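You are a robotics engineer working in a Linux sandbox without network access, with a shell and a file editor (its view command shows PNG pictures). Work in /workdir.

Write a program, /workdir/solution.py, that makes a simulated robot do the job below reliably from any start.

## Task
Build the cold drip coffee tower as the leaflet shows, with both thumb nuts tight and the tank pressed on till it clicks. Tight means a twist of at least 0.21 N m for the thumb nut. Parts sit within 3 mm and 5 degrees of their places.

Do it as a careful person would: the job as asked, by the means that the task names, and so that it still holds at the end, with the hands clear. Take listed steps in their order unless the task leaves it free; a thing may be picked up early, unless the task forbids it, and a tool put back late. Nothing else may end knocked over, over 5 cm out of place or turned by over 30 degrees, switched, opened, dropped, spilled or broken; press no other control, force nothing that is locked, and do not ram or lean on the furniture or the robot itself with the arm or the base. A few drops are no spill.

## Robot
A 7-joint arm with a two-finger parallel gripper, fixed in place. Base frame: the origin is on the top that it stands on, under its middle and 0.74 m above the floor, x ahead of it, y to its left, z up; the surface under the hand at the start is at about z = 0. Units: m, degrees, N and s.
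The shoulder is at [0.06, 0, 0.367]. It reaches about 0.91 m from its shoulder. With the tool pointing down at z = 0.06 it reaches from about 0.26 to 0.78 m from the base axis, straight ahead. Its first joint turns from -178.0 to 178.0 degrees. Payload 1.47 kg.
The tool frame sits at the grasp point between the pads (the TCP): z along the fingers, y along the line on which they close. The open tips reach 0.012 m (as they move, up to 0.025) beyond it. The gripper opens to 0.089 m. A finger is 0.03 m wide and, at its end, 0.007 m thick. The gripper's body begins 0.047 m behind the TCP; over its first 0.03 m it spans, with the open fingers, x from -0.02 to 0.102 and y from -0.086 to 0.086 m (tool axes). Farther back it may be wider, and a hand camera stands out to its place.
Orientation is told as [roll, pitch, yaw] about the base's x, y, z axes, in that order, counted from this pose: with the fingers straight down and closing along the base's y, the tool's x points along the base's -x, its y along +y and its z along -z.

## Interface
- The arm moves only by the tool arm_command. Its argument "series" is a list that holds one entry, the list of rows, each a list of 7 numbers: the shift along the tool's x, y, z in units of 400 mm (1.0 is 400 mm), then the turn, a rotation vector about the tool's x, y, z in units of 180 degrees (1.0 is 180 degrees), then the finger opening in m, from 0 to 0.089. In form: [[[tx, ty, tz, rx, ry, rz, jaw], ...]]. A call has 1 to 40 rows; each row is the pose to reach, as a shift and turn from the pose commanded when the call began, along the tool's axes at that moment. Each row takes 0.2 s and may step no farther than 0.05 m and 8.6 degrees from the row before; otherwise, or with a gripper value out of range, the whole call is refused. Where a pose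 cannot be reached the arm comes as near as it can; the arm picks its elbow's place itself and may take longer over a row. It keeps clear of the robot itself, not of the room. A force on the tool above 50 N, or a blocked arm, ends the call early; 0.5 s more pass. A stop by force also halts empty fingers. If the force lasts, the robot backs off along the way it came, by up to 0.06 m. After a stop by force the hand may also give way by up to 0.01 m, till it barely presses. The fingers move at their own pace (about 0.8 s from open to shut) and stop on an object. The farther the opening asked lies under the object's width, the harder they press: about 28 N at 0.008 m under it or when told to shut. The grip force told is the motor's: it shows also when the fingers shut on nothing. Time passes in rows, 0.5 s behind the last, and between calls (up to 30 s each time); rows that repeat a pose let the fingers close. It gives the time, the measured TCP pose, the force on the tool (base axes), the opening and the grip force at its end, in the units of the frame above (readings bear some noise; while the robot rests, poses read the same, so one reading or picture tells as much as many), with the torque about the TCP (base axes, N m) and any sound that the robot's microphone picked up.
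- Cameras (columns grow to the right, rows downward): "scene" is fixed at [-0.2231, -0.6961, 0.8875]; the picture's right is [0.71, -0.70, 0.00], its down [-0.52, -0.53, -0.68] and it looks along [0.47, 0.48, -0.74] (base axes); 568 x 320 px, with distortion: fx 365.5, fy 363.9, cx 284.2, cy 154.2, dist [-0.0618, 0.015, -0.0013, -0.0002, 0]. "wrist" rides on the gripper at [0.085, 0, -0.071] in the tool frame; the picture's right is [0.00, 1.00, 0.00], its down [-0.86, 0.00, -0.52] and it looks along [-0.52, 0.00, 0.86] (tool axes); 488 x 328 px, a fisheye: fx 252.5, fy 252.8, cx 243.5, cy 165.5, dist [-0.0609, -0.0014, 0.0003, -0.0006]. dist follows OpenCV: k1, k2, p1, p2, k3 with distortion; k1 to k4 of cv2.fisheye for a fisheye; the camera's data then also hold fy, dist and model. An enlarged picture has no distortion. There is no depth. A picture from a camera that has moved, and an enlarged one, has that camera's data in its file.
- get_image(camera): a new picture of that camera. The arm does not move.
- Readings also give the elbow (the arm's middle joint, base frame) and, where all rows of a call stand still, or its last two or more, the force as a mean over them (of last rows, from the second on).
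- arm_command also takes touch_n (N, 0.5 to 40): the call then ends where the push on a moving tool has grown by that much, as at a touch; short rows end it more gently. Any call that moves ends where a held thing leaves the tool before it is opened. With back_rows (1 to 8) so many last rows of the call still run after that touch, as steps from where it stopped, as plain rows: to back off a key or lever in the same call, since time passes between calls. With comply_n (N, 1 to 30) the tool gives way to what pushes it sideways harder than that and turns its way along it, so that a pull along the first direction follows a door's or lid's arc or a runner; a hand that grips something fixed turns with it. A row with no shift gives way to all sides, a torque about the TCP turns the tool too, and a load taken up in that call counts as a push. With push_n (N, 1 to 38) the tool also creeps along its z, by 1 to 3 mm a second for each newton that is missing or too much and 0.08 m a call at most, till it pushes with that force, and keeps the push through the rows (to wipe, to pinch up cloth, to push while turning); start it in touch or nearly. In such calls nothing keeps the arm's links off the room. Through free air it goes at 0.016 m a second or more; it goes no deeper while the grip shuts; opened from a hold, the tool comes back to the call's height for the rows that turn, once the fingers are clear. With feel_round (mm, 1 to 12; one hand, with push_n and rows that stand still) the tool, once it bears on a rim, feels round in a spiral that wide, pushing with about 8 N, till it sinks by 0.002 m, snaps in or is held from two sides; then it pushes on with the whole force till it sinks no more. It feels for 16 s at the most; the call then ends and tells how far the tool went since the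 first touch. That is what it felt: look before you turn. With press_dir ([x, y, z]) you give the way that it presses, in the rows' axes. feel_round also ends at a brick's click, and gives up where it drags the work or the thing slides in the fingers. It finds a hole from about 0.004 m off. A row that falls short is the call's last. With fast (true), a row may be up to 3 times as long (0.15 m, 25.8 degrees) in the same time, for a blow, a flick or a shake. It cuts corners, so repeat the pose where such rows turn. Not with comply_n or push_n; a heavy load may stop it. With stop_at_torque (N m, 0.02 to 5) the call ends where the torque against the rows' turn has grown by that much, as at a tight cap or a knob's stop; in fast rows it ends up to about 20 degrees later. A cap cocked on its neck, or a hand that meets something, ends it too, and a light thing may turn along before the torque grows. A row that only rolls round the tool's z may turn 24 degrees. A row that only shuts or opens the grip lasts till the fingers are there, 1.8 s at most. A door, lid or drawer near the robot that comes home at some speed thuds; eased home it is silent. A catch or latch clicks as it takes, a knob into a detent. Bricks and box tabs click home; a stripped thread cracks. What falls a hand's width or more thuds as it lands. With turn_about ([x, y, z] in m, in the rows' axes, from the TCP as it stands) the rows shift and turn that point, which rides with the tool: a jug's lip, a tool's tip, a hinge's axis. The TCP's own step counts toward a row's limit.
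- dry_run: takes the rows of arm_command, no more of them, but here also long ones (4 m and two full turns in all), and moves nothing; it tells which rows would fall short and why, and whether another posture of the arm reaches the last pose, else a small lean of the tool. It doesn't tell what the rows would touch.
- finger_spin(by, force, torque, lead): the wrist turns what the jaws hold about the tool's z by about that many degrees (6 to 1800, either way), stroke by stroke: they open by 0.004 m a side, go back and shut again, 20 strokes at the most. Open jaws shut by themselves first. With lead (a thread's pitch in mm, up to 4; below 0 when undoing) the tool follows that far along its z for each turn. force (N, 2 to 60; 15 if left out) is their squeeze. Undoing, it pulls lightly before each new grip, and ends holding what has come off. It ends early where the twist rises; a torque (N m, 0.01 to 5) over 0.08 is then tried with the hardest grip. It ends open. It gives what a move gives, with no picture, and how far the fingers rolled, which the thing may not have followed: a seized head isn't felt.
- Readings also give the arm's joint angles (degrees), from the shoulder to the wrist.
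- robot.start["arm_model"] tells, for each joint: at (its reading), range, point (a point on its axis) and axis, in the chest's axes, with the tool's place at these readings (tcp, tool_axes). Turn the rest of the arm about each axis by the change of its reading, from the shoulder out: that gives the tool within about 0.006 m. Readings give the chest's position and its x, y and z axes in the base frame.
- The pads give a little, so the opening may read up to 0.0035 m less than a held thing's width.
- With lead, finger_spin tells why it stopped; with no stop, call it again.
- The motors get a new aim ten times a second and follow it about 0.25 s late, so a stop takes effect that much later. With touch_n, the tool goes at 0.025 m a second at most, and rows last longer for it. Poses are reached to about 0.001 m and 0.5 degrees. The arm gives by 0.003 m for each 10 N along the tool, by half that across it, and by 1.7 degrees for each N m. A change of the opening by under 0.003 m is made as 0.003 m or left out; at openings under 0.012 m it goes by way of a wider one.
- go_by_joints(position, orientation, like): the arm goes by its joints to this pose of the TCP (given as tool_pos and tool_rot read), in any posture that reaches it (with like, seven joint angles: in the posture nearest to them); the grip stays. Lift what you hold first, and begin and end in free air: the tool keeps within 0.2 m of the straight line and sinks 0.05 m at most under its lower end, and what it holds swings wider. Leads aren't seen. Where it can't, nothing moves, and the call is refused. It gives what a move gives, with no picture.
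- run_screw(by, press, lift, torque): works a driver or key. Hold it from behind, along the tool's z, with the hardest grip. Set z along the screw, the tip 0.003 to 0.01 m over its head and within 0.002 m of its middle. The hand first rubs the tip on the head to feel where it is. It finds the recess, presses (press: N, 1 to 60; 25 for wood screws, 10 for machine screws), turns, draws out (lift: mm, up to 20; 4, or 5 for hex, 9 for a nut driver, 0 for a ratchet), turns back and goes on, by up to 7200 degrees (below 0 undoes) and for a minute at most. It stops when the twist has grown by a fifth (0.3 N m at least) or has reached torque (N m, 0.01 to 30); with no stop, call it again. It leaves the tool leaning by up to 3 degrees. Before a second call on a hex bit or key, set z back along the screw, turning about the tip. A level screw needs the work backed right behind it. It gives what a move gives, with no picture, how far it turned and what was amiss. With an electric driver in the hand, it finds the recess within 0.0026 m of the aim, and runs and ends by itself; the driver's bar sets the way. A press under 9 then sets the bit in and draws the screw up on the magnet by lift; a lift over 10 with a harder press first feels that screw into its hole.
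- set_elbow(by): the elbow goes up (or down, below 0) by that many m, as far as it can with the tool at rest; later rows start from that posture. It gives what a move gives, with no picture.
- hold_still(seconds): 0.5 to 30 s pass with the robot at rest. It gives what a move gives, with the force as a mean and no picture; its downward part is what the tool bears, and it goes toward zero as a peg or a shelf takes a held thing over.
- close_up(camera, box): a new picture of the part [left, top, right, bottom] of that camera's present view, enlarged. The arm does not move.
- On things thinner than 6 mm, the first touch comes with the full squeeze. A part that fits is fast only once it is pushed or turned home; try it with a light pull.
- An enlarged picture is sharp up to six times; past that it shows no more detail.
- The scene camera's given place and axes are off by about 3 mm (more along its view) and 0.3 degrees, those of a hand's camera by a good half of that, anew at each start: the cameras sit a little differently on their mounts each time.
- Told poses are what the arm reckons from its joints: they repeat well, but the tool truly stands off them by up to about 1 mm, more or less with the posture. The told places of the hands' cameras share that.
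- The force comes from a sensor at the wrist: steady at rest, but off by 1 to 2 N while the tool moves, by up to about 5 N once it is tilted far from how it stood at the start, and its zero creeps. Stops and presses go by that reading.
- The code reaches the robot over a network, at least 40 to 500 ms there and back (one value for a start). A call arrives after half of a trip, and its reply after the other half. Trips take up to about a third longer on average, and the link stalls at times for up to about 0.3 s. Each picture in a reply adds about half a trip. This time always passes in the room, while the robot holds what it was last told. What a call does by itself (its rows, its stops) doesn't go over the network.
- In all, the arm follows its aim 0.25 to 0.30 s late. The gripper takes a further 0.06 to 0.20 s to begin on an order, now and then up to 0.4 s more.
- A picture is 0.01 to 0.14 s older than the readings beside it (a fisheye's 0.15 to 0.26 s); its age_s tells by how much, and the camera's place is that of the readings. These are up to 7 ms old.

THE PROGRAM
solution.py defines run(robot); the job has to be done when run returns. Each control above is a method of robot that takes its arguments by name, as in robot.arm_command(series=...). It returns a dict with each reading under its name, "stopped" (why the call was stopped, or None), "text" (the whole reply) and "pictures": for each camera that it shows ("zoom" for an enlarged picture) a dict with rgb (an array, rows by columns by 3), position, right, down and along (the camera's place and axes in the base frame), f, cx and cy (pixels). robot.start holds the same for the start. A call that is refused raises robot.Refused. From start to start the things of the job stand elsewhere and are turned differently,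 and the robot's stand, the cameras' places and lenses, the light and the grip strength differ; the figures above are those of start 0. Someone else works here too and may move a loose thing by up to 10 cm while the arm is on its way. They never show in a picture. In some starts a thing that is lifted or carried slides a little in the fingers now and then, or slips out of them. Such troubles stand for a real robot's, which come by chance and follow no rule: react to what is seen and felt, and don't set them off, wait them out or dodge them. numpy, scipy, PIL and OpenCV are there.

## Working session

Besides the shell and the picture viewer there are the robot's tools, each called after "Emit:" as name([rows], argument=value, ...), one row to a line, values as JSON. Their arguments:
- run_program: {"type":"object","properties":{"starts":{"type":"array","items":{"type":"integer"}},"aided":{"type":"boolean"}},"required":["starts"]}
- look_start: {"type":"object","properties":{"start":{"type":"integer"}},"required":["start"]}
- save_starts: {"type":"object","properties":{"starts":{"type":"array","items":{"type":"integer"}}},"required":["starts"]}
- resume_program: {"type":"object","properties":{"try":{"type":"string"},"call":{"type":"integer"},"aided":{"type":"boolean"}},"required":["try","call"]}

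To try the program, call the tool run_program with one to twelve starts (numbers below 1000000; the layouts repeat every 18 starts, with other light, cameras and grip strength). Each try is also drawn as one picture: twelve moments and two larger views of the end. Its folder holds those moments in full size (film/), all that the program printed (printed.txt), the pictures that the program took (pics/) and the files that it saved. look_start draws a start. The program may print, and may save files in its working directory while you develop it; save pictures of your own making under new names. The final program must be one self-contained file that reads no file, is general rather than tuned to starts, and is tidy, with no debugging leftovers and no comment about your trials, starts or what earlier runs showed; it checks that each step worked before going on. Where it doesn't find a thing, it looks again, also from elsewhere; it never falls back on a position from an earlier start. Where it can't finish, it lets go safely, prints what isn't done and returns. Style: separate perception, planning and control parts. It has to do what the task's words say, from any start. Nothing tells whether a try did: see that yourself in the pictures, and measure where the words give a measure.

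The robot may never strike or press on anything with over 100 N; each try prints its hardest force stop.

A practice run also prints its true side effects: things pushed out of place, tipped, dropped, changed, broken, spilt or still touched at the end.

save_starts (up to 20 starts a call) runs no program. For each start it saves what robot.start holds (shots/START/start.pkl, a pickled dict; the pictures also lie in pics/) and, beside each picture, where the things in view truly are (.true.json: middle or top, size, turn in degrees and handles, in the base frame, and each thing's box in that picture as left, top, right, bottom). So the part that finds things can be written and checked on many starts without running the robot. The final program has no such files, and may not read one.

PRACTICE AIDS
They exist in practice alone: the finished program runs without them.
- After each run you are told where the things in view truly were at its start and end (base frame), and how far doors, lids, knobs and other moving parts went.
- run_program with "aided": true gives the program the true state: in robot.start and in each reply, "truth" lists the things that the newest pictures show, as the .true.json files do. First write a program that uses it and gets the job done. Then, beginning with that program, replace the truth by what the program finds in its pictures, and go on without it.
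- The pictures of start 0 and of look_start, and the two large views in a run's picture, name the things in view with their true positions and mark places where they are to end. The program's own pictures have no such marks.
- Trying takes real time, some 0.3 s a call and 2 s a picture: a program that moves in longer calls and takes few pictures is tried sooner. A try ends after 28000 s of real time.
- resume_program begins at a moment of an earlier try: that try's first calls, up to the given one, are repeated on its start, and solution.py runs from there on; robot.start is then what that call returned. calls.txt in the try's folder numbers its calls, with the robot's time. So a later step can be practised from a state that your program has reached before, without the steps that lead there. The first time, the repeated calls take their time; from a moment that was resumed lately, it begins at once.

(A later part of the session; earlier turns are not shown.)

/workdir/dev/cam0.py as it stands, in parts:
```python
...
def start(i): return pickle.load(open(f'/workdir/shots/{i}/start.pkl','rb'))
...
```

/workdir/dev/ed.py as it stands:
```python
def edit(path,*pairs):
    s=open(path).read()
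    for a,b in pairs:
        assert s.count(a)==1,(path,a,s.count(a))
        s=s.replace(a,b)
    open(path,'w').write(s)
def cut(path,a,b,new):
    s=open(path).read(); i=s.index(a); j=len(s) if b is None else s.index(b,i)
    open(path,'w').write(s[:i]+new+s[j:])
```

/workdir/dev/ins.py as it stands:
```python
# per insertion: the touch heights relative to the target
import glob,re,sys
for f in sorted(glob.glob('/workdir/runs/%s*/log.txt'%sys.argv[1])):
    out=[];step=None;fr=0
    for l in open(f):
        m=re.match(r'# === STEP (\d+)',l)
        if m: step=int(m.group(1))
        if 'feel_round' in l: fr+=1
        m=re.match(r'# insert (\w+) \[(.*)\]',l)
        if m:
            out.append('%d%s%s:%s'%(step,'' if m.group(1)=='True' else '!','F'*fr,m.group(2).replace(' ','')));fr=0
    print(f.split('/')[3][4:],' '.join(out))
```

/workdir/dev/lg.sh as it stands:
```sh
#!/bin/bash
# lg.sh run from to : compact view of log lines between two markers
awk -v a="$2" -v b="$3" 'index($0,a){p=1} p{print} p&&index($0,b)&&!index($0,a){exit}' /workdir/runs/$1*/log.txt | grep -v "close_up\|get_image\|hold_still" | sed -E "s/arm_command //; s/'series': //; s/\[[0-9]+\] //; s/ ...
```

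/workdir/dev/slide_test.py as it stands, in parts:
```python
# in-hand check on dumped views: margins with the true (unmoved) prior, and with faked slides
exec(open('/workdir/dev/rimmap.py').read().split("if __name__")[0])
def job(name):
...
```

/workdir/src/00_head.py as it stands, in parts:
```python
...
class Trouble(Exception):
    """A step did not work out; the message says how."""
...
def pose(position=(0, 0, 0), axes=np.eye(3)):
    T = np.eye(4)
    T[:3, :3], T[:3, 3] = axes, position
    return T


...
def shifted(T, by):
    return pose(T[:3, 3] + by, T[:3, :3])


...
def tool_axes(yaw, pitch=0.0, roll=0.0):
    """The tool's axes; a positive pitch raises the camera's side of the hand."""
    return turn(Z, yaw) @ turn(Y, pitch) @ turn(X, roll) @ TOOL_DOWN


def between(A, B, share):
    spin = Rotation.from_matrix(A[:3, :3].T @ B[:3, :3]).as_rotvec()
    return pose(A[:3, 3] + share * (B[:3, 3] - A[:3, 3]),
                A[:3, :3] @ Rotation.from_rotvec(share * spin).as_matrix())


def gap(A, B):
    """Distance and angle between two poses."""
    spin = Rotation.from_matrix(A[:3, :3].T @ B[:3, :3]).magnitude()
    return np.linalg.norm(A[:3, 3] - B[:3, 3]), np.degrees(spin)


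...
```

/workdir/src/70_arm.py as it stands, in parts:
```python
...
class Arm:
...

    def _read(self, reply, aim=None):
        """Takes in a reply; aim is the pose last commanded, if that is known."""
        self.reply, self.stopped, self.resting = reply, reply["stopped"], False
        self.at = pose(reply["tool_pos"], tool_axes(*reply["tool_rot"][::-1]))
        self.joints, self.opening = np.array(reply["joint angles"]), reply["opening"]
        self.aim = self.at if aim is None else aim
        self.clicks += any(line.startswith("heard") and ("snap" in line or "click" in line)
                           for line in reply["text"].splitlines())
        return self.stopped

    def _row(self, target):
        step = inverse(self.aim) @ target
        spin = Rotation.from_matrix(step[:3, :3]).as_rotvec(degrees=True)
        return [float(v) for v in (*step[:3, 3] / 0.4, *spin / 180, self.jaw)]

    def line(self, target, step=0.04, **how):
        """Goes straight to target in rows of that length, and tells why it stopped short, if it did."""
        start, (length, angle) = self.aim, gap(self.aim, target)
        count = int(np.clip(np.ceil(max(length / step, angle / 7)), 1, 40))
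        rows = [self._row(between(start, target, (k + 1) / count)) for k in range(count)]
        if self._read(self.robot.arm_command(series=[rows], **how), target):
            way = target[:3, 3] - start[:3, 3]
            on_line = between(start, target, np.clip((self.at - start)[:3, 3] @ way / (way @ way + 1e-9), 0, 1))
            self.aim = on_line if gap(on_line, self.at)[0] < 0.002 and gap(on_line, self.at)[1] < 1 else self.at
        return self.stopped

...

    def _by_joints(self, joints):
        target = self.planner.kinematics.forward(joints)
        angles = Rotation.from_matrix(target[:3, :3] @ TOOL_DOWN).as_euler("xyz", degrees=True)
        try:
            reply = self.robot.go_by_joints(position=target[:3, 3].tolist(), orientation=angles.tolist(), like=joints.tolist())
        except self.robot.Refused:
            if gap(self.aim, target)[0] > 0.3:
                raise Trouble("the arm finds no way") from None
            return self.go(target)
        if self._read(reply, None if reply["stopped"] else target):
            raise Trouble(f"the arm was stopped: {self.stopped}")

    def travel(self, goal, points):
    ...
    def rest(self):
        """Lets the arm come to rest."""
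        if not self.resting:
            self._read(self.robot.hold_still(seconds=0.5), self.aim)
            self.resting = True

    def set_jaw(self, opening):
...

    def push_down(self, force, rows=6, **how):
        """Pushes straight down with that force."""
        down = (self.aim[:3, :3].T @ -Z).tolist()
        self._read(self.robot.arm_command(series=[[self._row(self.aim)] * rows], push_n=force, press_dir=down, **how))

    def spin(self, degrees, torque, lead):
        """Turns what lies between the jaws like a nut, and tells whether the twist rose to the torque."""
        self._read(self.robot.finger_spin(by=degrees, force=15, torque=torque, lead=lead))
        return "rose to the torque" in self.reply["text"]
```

```bash
cd /workdir && dev/lg.sh 017_start72 "=== STEP 11" "=== STEP 12" 230 | head -70
```

```text
# === STEP 11 thumb nut call 516
# move 0.9s thumb nut [521.7,136.7,7.5] t0.0 y0.0 hold 0 room 43.8 spot None
517 {'1 rows->[0,0,0,0,0,0,48]'} 847.1 [0.3574,-0.1278,0.3003] [0.1,-0.3,141.5] [0.2,0.7,-1.6] [-0.09,0.02,0] 0.048 0.0 mean force: [0.15,0.7,-1.56]
518 go_by_joints {} 849.5 [0.5216,0.138,0.2193] [0.1,-0.5,-165] [0.2,0.8,-0.8] [-0.09,0.03,0.02] 0.048 0.0 
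519 go_by_joints {} 850.8 [0.5216,0.1367,0.1481] [-0.1,-0.2,-165.1] [-0.3,0.6,-1.1] [-0.08,-0.05,0.01] 0.048 0.1 
# d141 _sight w1.46 ev0.98 len0.18 d [0.5,-0.1,-0] 0.0deg thumb nut [522.2,136.5,7.5] t0.0 y-165.0  T[0.523,0.137,0.008],0)]
522 {'3 rows->[0.5,0.2,80,-0,-0,0,48]','touch_n': 5} 856.8 [0.5218,0.1366,0.0683] [-0.1,-0.1,-165.1] [0,0.4,-1.2] [-0.06,-0.01,0.01] 0.048 0.0 
523 {'1 rows->[-0,-0,22,0,0,0,48]','touch_n': 5} 858.6 [0.5221,0.1366,0.0461] [-0.1,-0.2,-165.1] [0,0.7,-1.3] [-0.09,-0.01,0.01] 0.048 0.0 
# d142 _sight w1.48 ev0.99 len0.18 d [0.4,-0.1,-0.1] 0.0deg thumb nut [522.1,136.6,7.4] t0.0 y-165.0  T[0.523,0.137,0.008],0)]
526 {'7 rows->[-0,-0.1,18.1,-0,0,-0,48]','touch_n': 5} 863.1 [0.5225,0.1372,0.0285] [-0.1,-0.1,-165.1] [0.2,0.6,-1.4] [-0.08,0.03,0.01] 0.048 0.0 
527 {'1 rows->[0,0,0,0,0,0,18]'} 864.6 [0.5222,0.1373,0.0283] [-0.1,-0.1,-165.1] [0,0.6,-1.2] [-0.07,0.03,0] 0.0291 27.9 mean force: [0.14,0.57,-1.29]
# d143 take w1.43 ev0.98 len0.14 d [-0.3,-0.1,0.1] 0.0deg thumb nut [521.6,137.5,7.5] t0.0 y-165.0  T[0.522,0.137,0.008],0)]
# d144 take w1.43 ev0.98 len0.14 d [0.1,0,0.1] 0.0deg thumb nut [521.6,137.6,7.6] t0.0 y-165.0  T[0.522,0.137,0.008],0)]
530 {'1 rows->[0,0,-18,0,0,0,18]'} 867.7 [0.5216,0.1368,0.046] [-0.1,-0.2,-165.1] [0.1,1,-1.8] [-0.13,0.02,0.01] 0.0291 27.7 
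531 {'1 rows->[0,0,-22,0,0,0,18]'} 868.8 [0.5215,0.137,0.0675] [-0.1,-0.2,-165.1] [0.1,0.6,-2] [-0.09,0,0.01] 0.0291 27.6 
532 {'2 rows->[0,0,-80,0,0,0,18]'} 870.2 [0.5219,0.137,0.1482] [-0.1,-0.1,-165.1] [0.1,0.4,-1.8] [-0.05,0,0.01] 0.0291 27.9 
# d145 check w1.46 ev1.00 len0.14 d [-0.2,-0.1,-0.2] 0.0deg thumb nut [521,137,127] t0.0 y-165.0  T[0.522,0.137,0.127],0)]
# d146 check w1.46 ev1.00 len0.14 d [-0.2,-0,-0.2] 0.0deg thumb nut [521,137,127] t0.1 y-165.0  T[0.522,0.137,0.127],0)]
# in hand [-0.3,0.1,28.4] [-0.004,-0.003,-1]
535 go_by_joints {} 875.6 [0.4636,-0.1324,0.3653] [-8.4,3.9,150.9] [0.3,0.6,-2.4] [-0.07,0,0] 0.0288 28.2 
536 go_by_joints {} 877.9 [0.3044,-0.2216,0.42] [-0.2,-0.1,111.2] [0.1,0.5,-1.7] [-0.07,0.01,0.01] 0.0288 28.3 
537 go_by_joints {} 879.6 [0.2182,-0.1435,0.3089] [0.1,-0.1,111.5] [0.4,0.7,-1.7] [-0.08,0.05,0] 0.0288 27.8 
538 {'1 rows->[-0,40,-0.1,-0,0,0,18]'} 880.7 [0.1807,-0.1577,0.3081] [-0.3,-0.4,111.4] [0.2,0.4,-2] [-0.04,0.04,-0.01] 0.0288 27.6 
542 {'2 rows->[0,-80,0.2,-0,0,0,18]'} 884.3 [0.2556,-0.1287,0.3086] [-0.2,-0.3,111.4] [-0.2,0.7,-1.7] [-0.09,-0.04,0] 0.0288 27.4 
# d147 _sight_seat w1.43 ev0.94 len0.07 d [-0.5,-0.2,-0.5] 0.1deg rods [287.6,-135.8,121.5] t0.0 y6.2  T[0.289,-0.136,0.132],0)]
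# d148 _sight_seat w1.48 ev0.99 len0.03 d [0,-0,0.1] 0.0deg rod [218,-143.5,121.5] t0.0 y6.2 
# d149 check w1.45 ev0.99 len0.13 d [-0.7,1.8,0.9] 0.0deg thumb nut [254.7,-126.4,288.3] t0.2 y111.5  T[0.255,-0.127,0.289],0)]
# d150 check w1.45 ev1.00 len0.13 d [-0.9,2.2,0.4] 0.3deg thumb nut [254.5,-125.9,287.9] t0.5 y111.5  T[0.255,-0.127,0.289],0)]
# in hand [-2.3,0.1,27.6] [-0.004,-0.003,-1]
547 {'2 rows->[2,40.5,1,-0,0,0.1,18]'} 889.5 [0.2186,-0.1455,0.307] [-0.2,-0.4,111.4] [0.2,1.1,-1.9] [-0.14,0.03,0.01] 0.0288 27.8 
548 {'1 rows->[0.1,0.1,31,0,0,0,18]','touch_n': 4} 891.6 [0.2187,-0.1458,0.277] [-0.2,-0.3,111.4] [0.5,0.6,-1.6] [-0.09,0.07,0.01] 0.0288 28.0 
549 {'11 rows->[0.1,0,16,0,0,0,18]','touch_n': 4} 894.5 [0.2188,-0.1454,0.2643] [-0.2,-0.4,111.4] [0.2,1.1,-1.3] [-0.07,0.07,0] 0.0288 27.6 stopped in row 10: TOUCH
# insert True [-0.1,0.3,6.6]
550 {'1 rows->[0,0,0,0,0,0,40]'} 896.0 [0.2189,-0.1454,0.2644] [-0.2,-0.4,111.4] [0.5,0.5,-1.4] [-0.06,0.06,0.01] 0.04 0.1 mean force: [0.4,0.64,-1.53]
551 {'14 rows->[-2.4,0,-0.1,-0.3,0,-96.6,40]'} 899.7 [0.2179,-0.1428,0.2645] [0,-0.2,-152.1] [0.1,0.7,-0.9] [-0.09,-0.01,0] 0.0404 0.0 
552 finger_spin {'by': 140,'force': 15,'torque': 0.3,'lead': 1.25} 913.8 [0.2184,-0.1431,0.2638] [0,-0.1,68.7] [0.2,0.6,-1.4] [-0.08,0.03,0.01] 0.0444 0.1 mean force: [-0.01,0.08,-1.34] | fingers rolled: 140.0 | strokes: 2
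553 {'20 rows->[0.5,0.2,-0,-0.1,0,-139.1,40]'} 918.7 [0.2182,-0.1434,0.2636] [-0.1,0.1,-152.1] [0.2,0.4,-1.3] [-0.04,0.02,0] 0.0396 0.1 
554 finger_spin {'by': 140,'force': 15,'torque': 0.3,'lead': 1.25} 932.7 [0.218,-0.1431,0.263] [-0.2,0,68.7] [0.3,0.4,-1.2] [-0.05,0.03,0.01] 0.044 0.0 mean force: [0.1,-0.06,-1.16] | fingers rolled: 140.0 | strokes: 2
555 {'20 rows->[0.3,-0.1,0,-0.1,-0.2,-139.1,40]'} 937.6 [0.2183,-0.1432,0.2629] [-0.1,-0.1,-152.1] [0.1,0.4,-1.1] [-0.05,0,0.01] 0.04 0.1 
556 finger_spin {'by': 140,'force': 15,'torque': 0.3,'lead': 1.25} 951.7 [0.218,-0.1433,0.2626] [0,0,68.6] [0.4,1,-1.3] [-0.13,0.04,0.01] 0.0448 0.1 mean force: [0.02,0.21,-1.26] | fingers rolled: 140.0 | strokes: 2
557 {'20 rows->[0.2,-0.1,0,-0,-0,-139.2,40]'} 956.7 [0.2181,-0.143,0.2626] [-0.1,0,-152.2] [0.3,0.5,-1.2] [-0.06,0.04,0] 0.0396 0.0 
558 finger_spin {'by': 140,'force': 15,'torque': 0.3,'lead': 1.25} 970.7 [0.2181,-0.1432,0.2617] [0,0,68.9] [0.2,0.6,-0.9] [-0.06,0.02,0] 0.0444 0.0 mean force: [-0.1,0.04,-1.06] | fingers rolled: 140.0 | strokes: 2
559 {'20 rows->[0.3,0,0,-0,-0,-138.9,40]'} 975.6 [0.2183,-0.1432,0.2618] [0,-0.2,-152.1] [0.2,0.5,-1.1] [-0.07,0.02,0] 0.0396 0.1 
560 finger_spin {'by': 140,'force': 15,'torque': 0.3,'lead': 1.25} 989.6 [0.218,-0.1432,0.2613] [0.1,0.1,68.7] [0.3,0.6,-1.3] [-0.07,0.03,-0.01] 0.044 0.0 mean force: [-0.11,-0.07,-1.21] | fingers rolled: 140.0 | strokes: 2
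561 {'20 rows->[0.2,-0.1,0,0.2,0.1,-139.1,40]'} 994.5 [0.218,-0.1434,0.2613] [0,-0.3,-152.2] [0.5,0.2,-1.1] [-0.01,0.07,0.01] 0.04 0.0 
562 finger_spin {'by': 140,'force': 15,'torque': 0.3,'lead': 1.25} 1008.5 [0.218,-0.1432,0.2608] [0,-0.1,68.7] [0.1,0.3,-1.4] [-0.04,0.01,-0.01] 0.0448 0.1 mean force: [-0.26,-0.19,-1.25] | fingers rolled: 140.0 | strokes: 2
563 {'20 rows->[0.2,-0.1,-0,-0.1,0,-139.1,40]'} 1013.4 [0.218,-0.1435,0.2608] [0,-0.2,-152.2] [0.1,0.4,-1.2] [-0.05,0.01,0] 0.0396 0.0 
564 finger_spin {'by': 140,'force': 15,'torque': 0.3,'lead': 1.25} 1027.4 [0.218,-0.1431,0.2599] [0,0,68.8] [-0.2,0.1,-1.2] [0,-0.04,0] 0.0444 0.1 mean force: [-0.33,-0.18,-1.2] | fingers rolled: 140.0 | strokes: 2
565 {'20 rows->[0.3,-0.1,0,-0,-0,-139,40]'} 1032.3 [0.218,-0.1433,0.2599] [-0.1,-0.1,-151.9] [0.1,0.4,-0.9] [-0.05,0.01,0] 0.0396 0.0 
566 finger_spin {'by': 140,'force': 15,'torque': 0.3,'lead': 1.25} 1046.7 [0.2179,-0.1432,0.2595] [0,-0.1,69] [0.2,0.2,-1.1] [-0.02,0.02,0] 0.044 0.0 mean force: [-0.28,-0.32,-1.14] | fingers rolled: 140.0 | strokes: 2
567 {'20 rows->[0.2,-0.2,-0,-0.1,0,-138.8,40]'} 1051.6 [0.218,-0.1434,0.2595] [0,-0.4,-152.2] [0.2,0.2,-1.2] [-0.02,0.01,0] 0.04 0.1 
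568 finger_spin {'by': 140,'force': 15,'torque': 0.3,'lead': 1.25} 1066.0 [0.2181,-0.143,0.259] [0.1,-0.1,68.7] [-0.2,0.2,-1.1] [-0.01,-0.04,-0.01] 0.0448 0.0 mean force: [-0.48,-0.23,-1.04] | fingers rolled: 140.0 | strokes: 2
569 {'20 rows->[0.5,-0.1,-0,-0.1,0.2,-139.1,40]'} 1070.9 [0.2178,-0.1432,0.2589] [-0.1,0,-152] [0.3,0.3,-0.9] [-0.03,0.04,-0.02] 0.0396 0.1 
570 finger_spin {'by': 140,'force': 15,'torque': 0.3,'lead': 1.25} 1085.0 [0.2182,-0.143,0.2583] [-0.1,0.2,68.7] [0,0.3,-1.1] [-0.03,-0.01,-0.01] 0.0448 0.0 mean force: [-0.14,-0.1,-1.01] | fingers rolled: 140.0 | strokes: 2
571 {'20 rows->[0.5,0,0,0.2,-0.2,-139.1,40]'} 1090.0 [0.2182,-0.1433,0.2583] [-0.1,0,-151.9] [0.2,0.6,-1.4] [-0.06,0.03,0] 0.0396 0.0 
572 finger_spin {'by': 140,'force': 15,'torque': 0.3,'lead': 1.25} 1104.0 [0.218,-0.1433,0.2577] [-0.2,0,68.9] [0.2,0.2,-1.3] [-0.02,0.02,-0.01] 0.044 0.1 mean force: [-0.2,-0.23,-1.18] | fingers rolled: 140.0 | strokes: 2
573 {'20 rows->[0.2,-0.1,0,-0.1,-0.2,-138.9,40]'} 1108.9 [0.2178,-0.1434,0.2577] [-0.1,-0.3,-152] [0.3,0.1,-0.8] [-0.01,0.04,-0.01] 0.04 0.0 
574 finger_spin {'by': 140,'force': 15,'torque': 0.3,'lead': 1.25} 1123.0 [0.2183,-0.1431,0.257] [0.4,0,68.8] [-0.1,0,-0.9] [0.02,-0.02,-0.01] 0.0448 0.1 mean force: [-0.29,-0.44,-1.06] | fingers rolled: 140.0 | strokes: 2
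575 {'20 rows->[0.4,0.2,-0.7,0.2,0.5,-139,40]'} 1127.9 [0.2179,-0.1431,0.2574] [-0.1,-0.1,-152] [0.1,0.3,-1.6] [-0.02,0,-0.01] 0.0396 0.0 
576 finger_spin {'by': 140,'force': 15,'torque': 0.3,'lead': 1.25} 1142.0 [0.2181,-0.1431,0.2569] [-0.1,-0.3,68.8] [0.2,0.4,-1.4] [-0.05,0.02,-0.01] 0.0448 0.0 mean force: [-0.1,-0.26,-1.28] | fingers rolled: 140.0 | strokes: 2
577 {'20 rows->[0.4,-0,-0.8,-0.4,0,-139,40]'} 1146.9 [0.218,-0.1431,0.2573] [-0.1,-0.2,-152.2] [0.1,0.2,-1.2] [-0.01,0,-0.01] 0.0396 0.1 
578 finger_spin {'by': 140,'force': 15,'torque': 0.3,'lead': 1.25} 1161.2 [0.218,-0.1432,0.2567] [-0.1,-0.1,68.6] [0.3,0.3,-0.8] [-0.02,0.04,-0.01] 0.044 0.0 mean force: [0,-0.24,-1.06] | fingers rolled: 140.0 | strokes: 2
579 {'20 rows->[0.2,-0.1,-1,-0.2,-0.1,-139.2,40]'} 1166.1 [0.2187,-0.1434,0.2575] [0,-0.3,-152.2] [-0.1,0.6,-1.1] [-0.07,-0.02,0] 0.04 0.1 
580 finger_spin {'by': 140,'force': 15,'torque': 0.3,'lead': 1.25} 1180.1 [0.2187,-0.1432,0.257] [0,-0.2,68.6] [0.2,0.2,-1.3] [-0.01,0.02,-0.01] 0.0448 0.0 mean force: [-0.25,-0.44,-1.3] | fingers rolled: 140.0 | strokes: 2
581 {'20 rows->[0.5,0.6,-0.7,-0.2,0.1,-139.2,40]'} 1185.0 [0.218,-0.1434,0.2578] [0,-0.3,-152.2] [0.5,0.4,-1.6] [-0.03,0.07,-0.01] 0.0396 0.0 
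582 finger_spin {'by': 140,'force': 15,'torque': 0.3,'lead': 1.25} 1207.9 [0.218,-0.1435,0.2561] [-0.1,-0.3,155.6] [0.3,0,-1.3] [0.02,0.04,0] 0.0452 0.0 mean force: [0.2,0.15,-1.31] | fingers rolled: 91.0 | strokes: 3 | stopped: t
583 {'1 rows->[0,0,0,0,0,0,48]'} 1209.5 [0.218,-0.1435,0.2561] [-0.1,-0.3,155.6] [0.3,0,-1.4] [0.02,0.05,0] 0.048 0.1 mean force: [0.29,0.03,-1.35]
584 {'1 rows->[-0.1,-0,-25,0,0,0,48]'} 1210.5 [0.2178,-0.1431,0.2809] [-0.1,-0.3,155.5] [0.2,0.2,-1.6] [0,0.02,-0.01] 0.048 0.1 
# d151 _verify w1.44 ev0.99 len0.18 d [-0.5,0.3,-0.2] 0.0deg thumb nut [217.5,-143.1,237.4] t0.0 y6.2  T[0.218,-0.143,0.237],0)]
587 {'1 rows->[-0.1,-0,-26.6,0,0,0,48]'} 1213.8 [0.2179,-0.1441,0.3078] [-0.1,-0.2,155.6] [0.2,-0.1,-1.5] [0.02,0.02,0] 0.048 0.1 
```

```bash
cd /workdir && cat > /tmp/e1.py <<'EOF'
import sys; sys.path.insert(0,'/workdir/dev')
from ed import edit,cut
cut('src/70_arm.py','    def _read(self, reply, aim=None):','    def _row(self','''    def _read(self, reply):
        """Takes in a reply, and tells why its call was stopped, if it was."""
        self.text, self.stopped, self.resting = reply["text"], reply["stopped"], False
        self.at = self.aim = pose(reply["tool_pos"], tool_axes(*reply["tool_rot"][::-1]))
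        self.joints, self.opening = np.array(reply["joint angles"]), reply["opening"]
        self.clicks += any(line.startswith("heard") and ("snap" in line or "click" in line)
                           for line in self.text.splitlines())
        return self.stopped

    def _aimed_at(self, aim):
        """Takes aim as the pose last commanded, unless the reply speaks against that."""
        off, askew = gap(aim, self.at)
        if off < 0.0022 and askew < 1.5 and "measured one" not in self.text:
            self.aim = aim

''')
cut('src/70_arm.py','        if self._read(self.robot.arm_command(series=[rows], **how), target):','    def _by_joints','''        if self._read(self.robot.arm_command(series=[rows], **how)):
            way = target[:3, 3] - start[:3, 3]
            target = between(start, target, np.clip((self.at - start)[:3, 3] @ way / (way @ way + 1e-9), 0, 1))
        self._aimed_at(target)
        return self.stopped

    def go(self, target, **how):
        """Goes straight to target, where nothing should be in the way."""
        if self.line(target, **how) or self.aim is not target and self.line(target, **how):
            raise Trouble(f"the arm was stopped: {self.stopped}")

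    def rise(self, level):
        """Goes straight up to level, as far as it can."""
        target = shifted(self.aim, Z * (level - self.aim[2, 3]))
        if level > self.aim[2, 3] and not self.line(target) and self.aim is not target:
            self.line(target)

''')
edit('src/70_arm.py',('''        if self._read(reply, None if reply["stopped"] else target):
            raise Trouble(f"the arm was stopped: {self.stopped}")
''','''        if self._read(reply):
            raise Trouble(f"the arm was stopped: {self.stopped}")
        self._aimed_at(target)
'''),('''            self._read(self.robot.hold_still(seconds=0.5), self.aim)
            self.resting = True
''','''            aim = self.aim
            self._read(self.robot.hold_still(seconds=0.5))
            self.aim, self.resting = aim, True
'''),('''    def push_down(self, force, rows=6, **how):
        """Pushes straight down with that force."""
        down = (self.aim[:3, :3].T @ -Z).tolist()
        self._read(self.robot.arm_command(series=[[self._row(self.aim)] * rows], push_n=force, press_dir=down, **how))
''','''    def push_down(self, force):
        """Pushes straight down with that force for a while."""
        down = (self.aim[:3, :3].T @ -Z).tolist()
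        self._read(self.robot.arm_command(series=[[self._row(self.aim)] * 10], push_n=force, press_dir=down))
'''),('self.reply["text"]','self.text'))
EOF
python3 /tmp/e1.py; grep -n "\.reply" src/*.py dev/hook.py; dev/lg.sh 017_start72 "=== STEP 14" "END" 200 | cut -c1-200 | tail -52 | head -30; python3 dev/ins.py 017 | cut -c1-220
```

```text
773 {'3 rows->[-0,-80,-0,-0,-0,-0,44]'} 1686.3 [0.3042,-0.0983,0.3443] [0.1,-0.2,156.4] [-0.4,-0.4,-1.3] [0.08,-0.05,-0.01] 0.056 27.8 
# d195 _sight_seat w1.49 ev0.99 len0.19 d [-0.2,0.2,0.7] 0.0deg drip valve [288.2,-135.9,222.4] t0.0 y6.3  T[0.288,-0.136,0.222],0)]
# d196 check w0.85 ev0.77 len0.78 d [-0.2,-0.3,0.1] 0.0deg tank [304.1,-99.2,322.7] t0.2 y156.3 
# d197 check w0.87 ev0.79 len0.76 d [-0.1,0.1,-0] 0.4deg tank [304.2,-98.7,322.6] t0.3 y156.3 
# in hand [0.9,-0,61.4] [-0.002,0.001,-1]
777 {'1 rows->[-0.2,39.9,-0.7,0,-0,-0,44]'} 1690.3 [0.2877,-0.1354,0.3445] [0,-0.2,156.3] [-0.1,0.1,-1.8] [0.02,-0.01,0.01] 0.056 27.8 
778 {'1 rows->[0.1,-0,35,0,0,0,44]','touch_n': 4} 1692.6 [0.2877,-0.1355,0.3097] [0.1,-0.2,156.3] [-0.2,-0.4,-1.2] [0.08,-0.03,0.01] 0.056 27.8 
779 {'11 rows->[0,-0,16,0,0,0,44]','touch_n': 4} 1696.0 [0.2881,-0.1357,0.2947] [0.1,-0.1,156.3] [-0.6,-0.1,-0.1] [0.02,-0.07,0.01] 0.056 28.2 stopped in row 11: TOUCH
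# insert True [0.6,-0.1,-0.1]
780 {'10 rows->[0,0,0,0,0,0,44]','push_n': 12,'press_dir': [0.002,-0.001,1]} 1698.9 [0.2886,-0.1361,0.2945] [0.1,0,156.3] [-3.8,1.5,11.5] [0.06,0.08,0.01] 0.056 28.2 mean force: [-3.71,1.29,10.73]
781 {'10 rows->[0,0,0,0,0,0,44]','push_n': 24,'press_dir': [0,-0.002,1]} 1701.8 [0.29,-0.1368,0.2889] [0,0.4,156.3] [-4.6,3.5,20.1] [0.13,0.04,-0.01] 0.056 28.4 mean force: [-5.18,3.49,20.26] | heard:
782 {'1 rows->[0,0,0,0,0,0,74]'} 1704.2 [0.2896,-0.1365,0.2884] [0,0.4,156.3] [0,0.1,-0.5] [0.01,0.01,0] 0.074 0.0 mean force: [-0.17,0.15,-0.43]
783 {'1 rows->[0.2,0,-25,0,0,0,74]'} 1705.2 [0.2881,-0.1354,0.3028] [-0.2,0.1,156.3] [-0.8,0,-0.6] [0.02,-0.11,-0.01] 0.0744 0.1 
# d198 _verify w0.83 ev0.75 len0.77 d [0.9,0.1,-0.2] 0.0deg tank [289.1,-135.8,273.1] t0.0 y6.3 
786 {'1 rows->[0.2,0,-30.9,0,0,0,74]'} 1708.5 [0.2878,-0.1353,0.3341] [-0.2,0.1,156.3] [-0.6,0.2,-0.4] [0.01,-0.07,-0.01] 0.0744 0.2 
# === STEP 15 lid call 786
# move 0.0s lid [105.1,-379.5,14.1] t0.0 y0.0 hold 0 room 60.0 spot None
787 {'1 rows->[0,0,0,0,0,0,36]'} 1710.2 [0.2884,-0.1373,0.3378] [0.4,0.2,156.2] [-2,-3.3,7] [-0.16,0.07,-0.02] 0.0372 2.6 mean force: [-1.51,-1.7,4.22]
788 go_by_joints {} 1712.5 [0.2882,-0.1363,0.4198] [0.5,0.2,156.3] [-0.8,0,-0.4] [0.03,-0.12,0] 0.0364 0.2 
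789 go_by_joints {} 1714.2 [0.2621,-0.2932,0.3] [1.3,0.3,123.9] [0,0.2,0] [0,0,0.01] 0.0364 0.0 
790 go_by_joints {} 1716.7 [0.1052,-0.3794,0.157] [0.2,-0.1,90] [-0.2,-0.2,-0.9] [0.06,-0.03,0.01] 0.0364 0.2 
# d199 _sight w1.39 ev0.90 len0.56 d [0.5,-0.2,0.7] 0.0deg lid [105.7,-379.7,14.8] t0.0 y90.0  T[0.106,-0.38,0.015],0)]
793 {'2 rows->[0.2,-0.5,79.2,-0,-0,0,36]','touch_n': 5} 1722.8 [0.1065,-0.3791,0.078] [0.2,-0.1,90] [-0.5,0.1,-0.4] [0.01,-0.08,0] 0.036 0.0 
794 {'1 rows->[0,-0,22,0,0,0,36]','touch_n': 5} 1724.6 [0.1064,-0.3794,0.0562] [0.2,-0.1,90] [-0.2,0,-0.4] [0.02,-0.02,0] 0.0364 0.1 
# d200 _sight w1.37 ev0.89 len0.51 d [0.6,-0.4,1.8] 0.0deg lid [105.8,-379.9,15.9] t0.0 y90.0  T[0.106,-0.38,0.015],0)]
797 {'6 rows->[0.2,-0.1,16.9,0,0,0,36]','touch_n': 5} 1728.9 [0.1066,-0.3798,0.0391] [0.2,-0.1,90] [-0.3,0.3,-0.5] [-0.02,-0.03,0.02] 0.036 0.1 
798 {'1 rows->[0,0,0,0,0,0,6]'} 1731.2 [0.106,-0.3804,0.0395] [0.2,-0.1,90] [-0.2,0.4,0.1] [-0.02,-0.05,0.01] 0.0176 27.7 mean force: [-0.34,0.31,-0.34]
# d201 take w1.39 ev0.91 len0.39 d [-0.1,-0.4,0.1] 0.0deg lid [105.7,-380.3,15.9] t0.0 y90.0  T[0.106,-0.381,0.015],0)]
# d202 take w1.38 ev0.91 len0.39 d [-0,-0.2,0.3] 0.0deg lid [105.7,-380.5,16.3] t0.0 y90.0  T[0.106,-0.381,0.015],0)]
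801 {'1 rows->[-0,0,-18,0,0,0,6]'} 1734.5 [0.1058,-0.3796,0.057] [0.2,-0.1,90] [-0.3,0.1,-0.7] [0,-0.05,0] 0.0176 27.4 
start72 0:0.3,0.2,-0.7 1:-0.1,0.2,-0.6 2:0.3,-0.4,1.9 3:1.1,-0.2,-1.4 4:0.9,-0.3,-0.7 5:1.5,-0.6,-0.4 6:0.2,-0.3,-1.0 7:0.7,-0.2,-1.3 8:0.7,-0.3,-1.3 9:-0.1,-0.4,-2.0 10F:-0.6,1.0,-2.5 11:-0.1,0.3,6.6 12:0.3,-0.0,7.0 13:
start73 0:0.5,0.3,-0.9 1:0.5,-0.1,-1.0 2:-0.2,0.1,-1.0 3:0.2,-0.4,-2.4 4:0.0,-0.3,-0.1 5:0.5,-0.8,0.6 6:0.4,0.0,-1.7 7:0.8,-0.9,-0.4 8:-0.1,-0.3,-1.6 9:0.8,-0.5,-1.1 10F:-0.6,0.4,-0.9 11:0.3,-0.1,6.6 12:0.3,-0.0,7.0 13:0
start74 0F:0.5,-0.0,-0.5 1:-0.1,0.1,0.0 2:-0.6,-0.3,-2.0 3:0.5,-0.1,-0.8 4:1.0,-0.5,0.2 5:0.9,-0.6,1.5 6:0.4,0.1,-1.6
start75 0:0.5,0.2,0.2 1F:0.1,-0.2,-1.6 2:0.3,0.6,0.4 3:0.2,-0.2,0.7 4:1.3,-0.1,-0.3 5:0.8,-0.4,-1.6 6F:-0.1,0.9,-1.9 7F:-1.2,1.4,-2.0 8:1.2,-0.1,-1.3 9F:-1.0,0.7,-2.4 10F:-0.8,0.1,-1.1 11F:0.4,-3.1,5.3 12:0.5,0.8,6.6 13F
start79 0F:-1.9,2.7,-4.0 1F:-1.5,-0.8,-0.4 2:0.1,-0.9,2.3 3:-0.2,-0.1,-1.3 4F:-1.5,0.4,1.0 5:0.9,-0.2,-0.5 6F:-1.0,1.5,-1.4 7F:-0.3,0.5,-0.5 8!:0.0,0.0,4.2 8:-0.4,0.0,-1.3 9F:-1.0,0.3,-2.5 10:0.2,0.1,0.4 11F:-0.8,0.2,5.8
start83 0:0.7,1.1,0.3 1F:0.1,0.3,-1.2
start85 0:-0.2,0.1,-1.6 1:0.2,0.5,-0.7 2:-0.1,0.2,-2.4 3:0.7,-0.6,-0.4 4:0.4,-0.3,-0.5 5:0.8,-0.5,0.3 6:0.3,0.1,-2.8 7:0.6,-0.0,-2.2 8:0.9,-0.2,-0.8 9:0.2,-0.0,-1.0 10:0.8,0.0,-0.0 11:0.6,-0.0,6.3 12F:-0.6,0.7,5.5 13:0.5
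start87 0F:-3.6,0.6,-0.0 1F:-3.7,-2.3,-3.3 2:-0.2,0.4,0.5 3:0.5,0.2,-1.8 4:0.6,0.0,0.8 5:0.5,-0.0,-0.5 6F:-0.2,0.4,-1.6 7:-0.2,0.1,-1.8 8:0.3,0.1,-0.9 9F:-1.0,0.4,-3.1
start88 
start89 0F:0.9,-0.0,-0.7 1!:0.2,-0.9,216.9 1!:0.5,-0.7,216.0 1!:0.5,-0.4,217.0 1:0.7,0.1,-0.5
```

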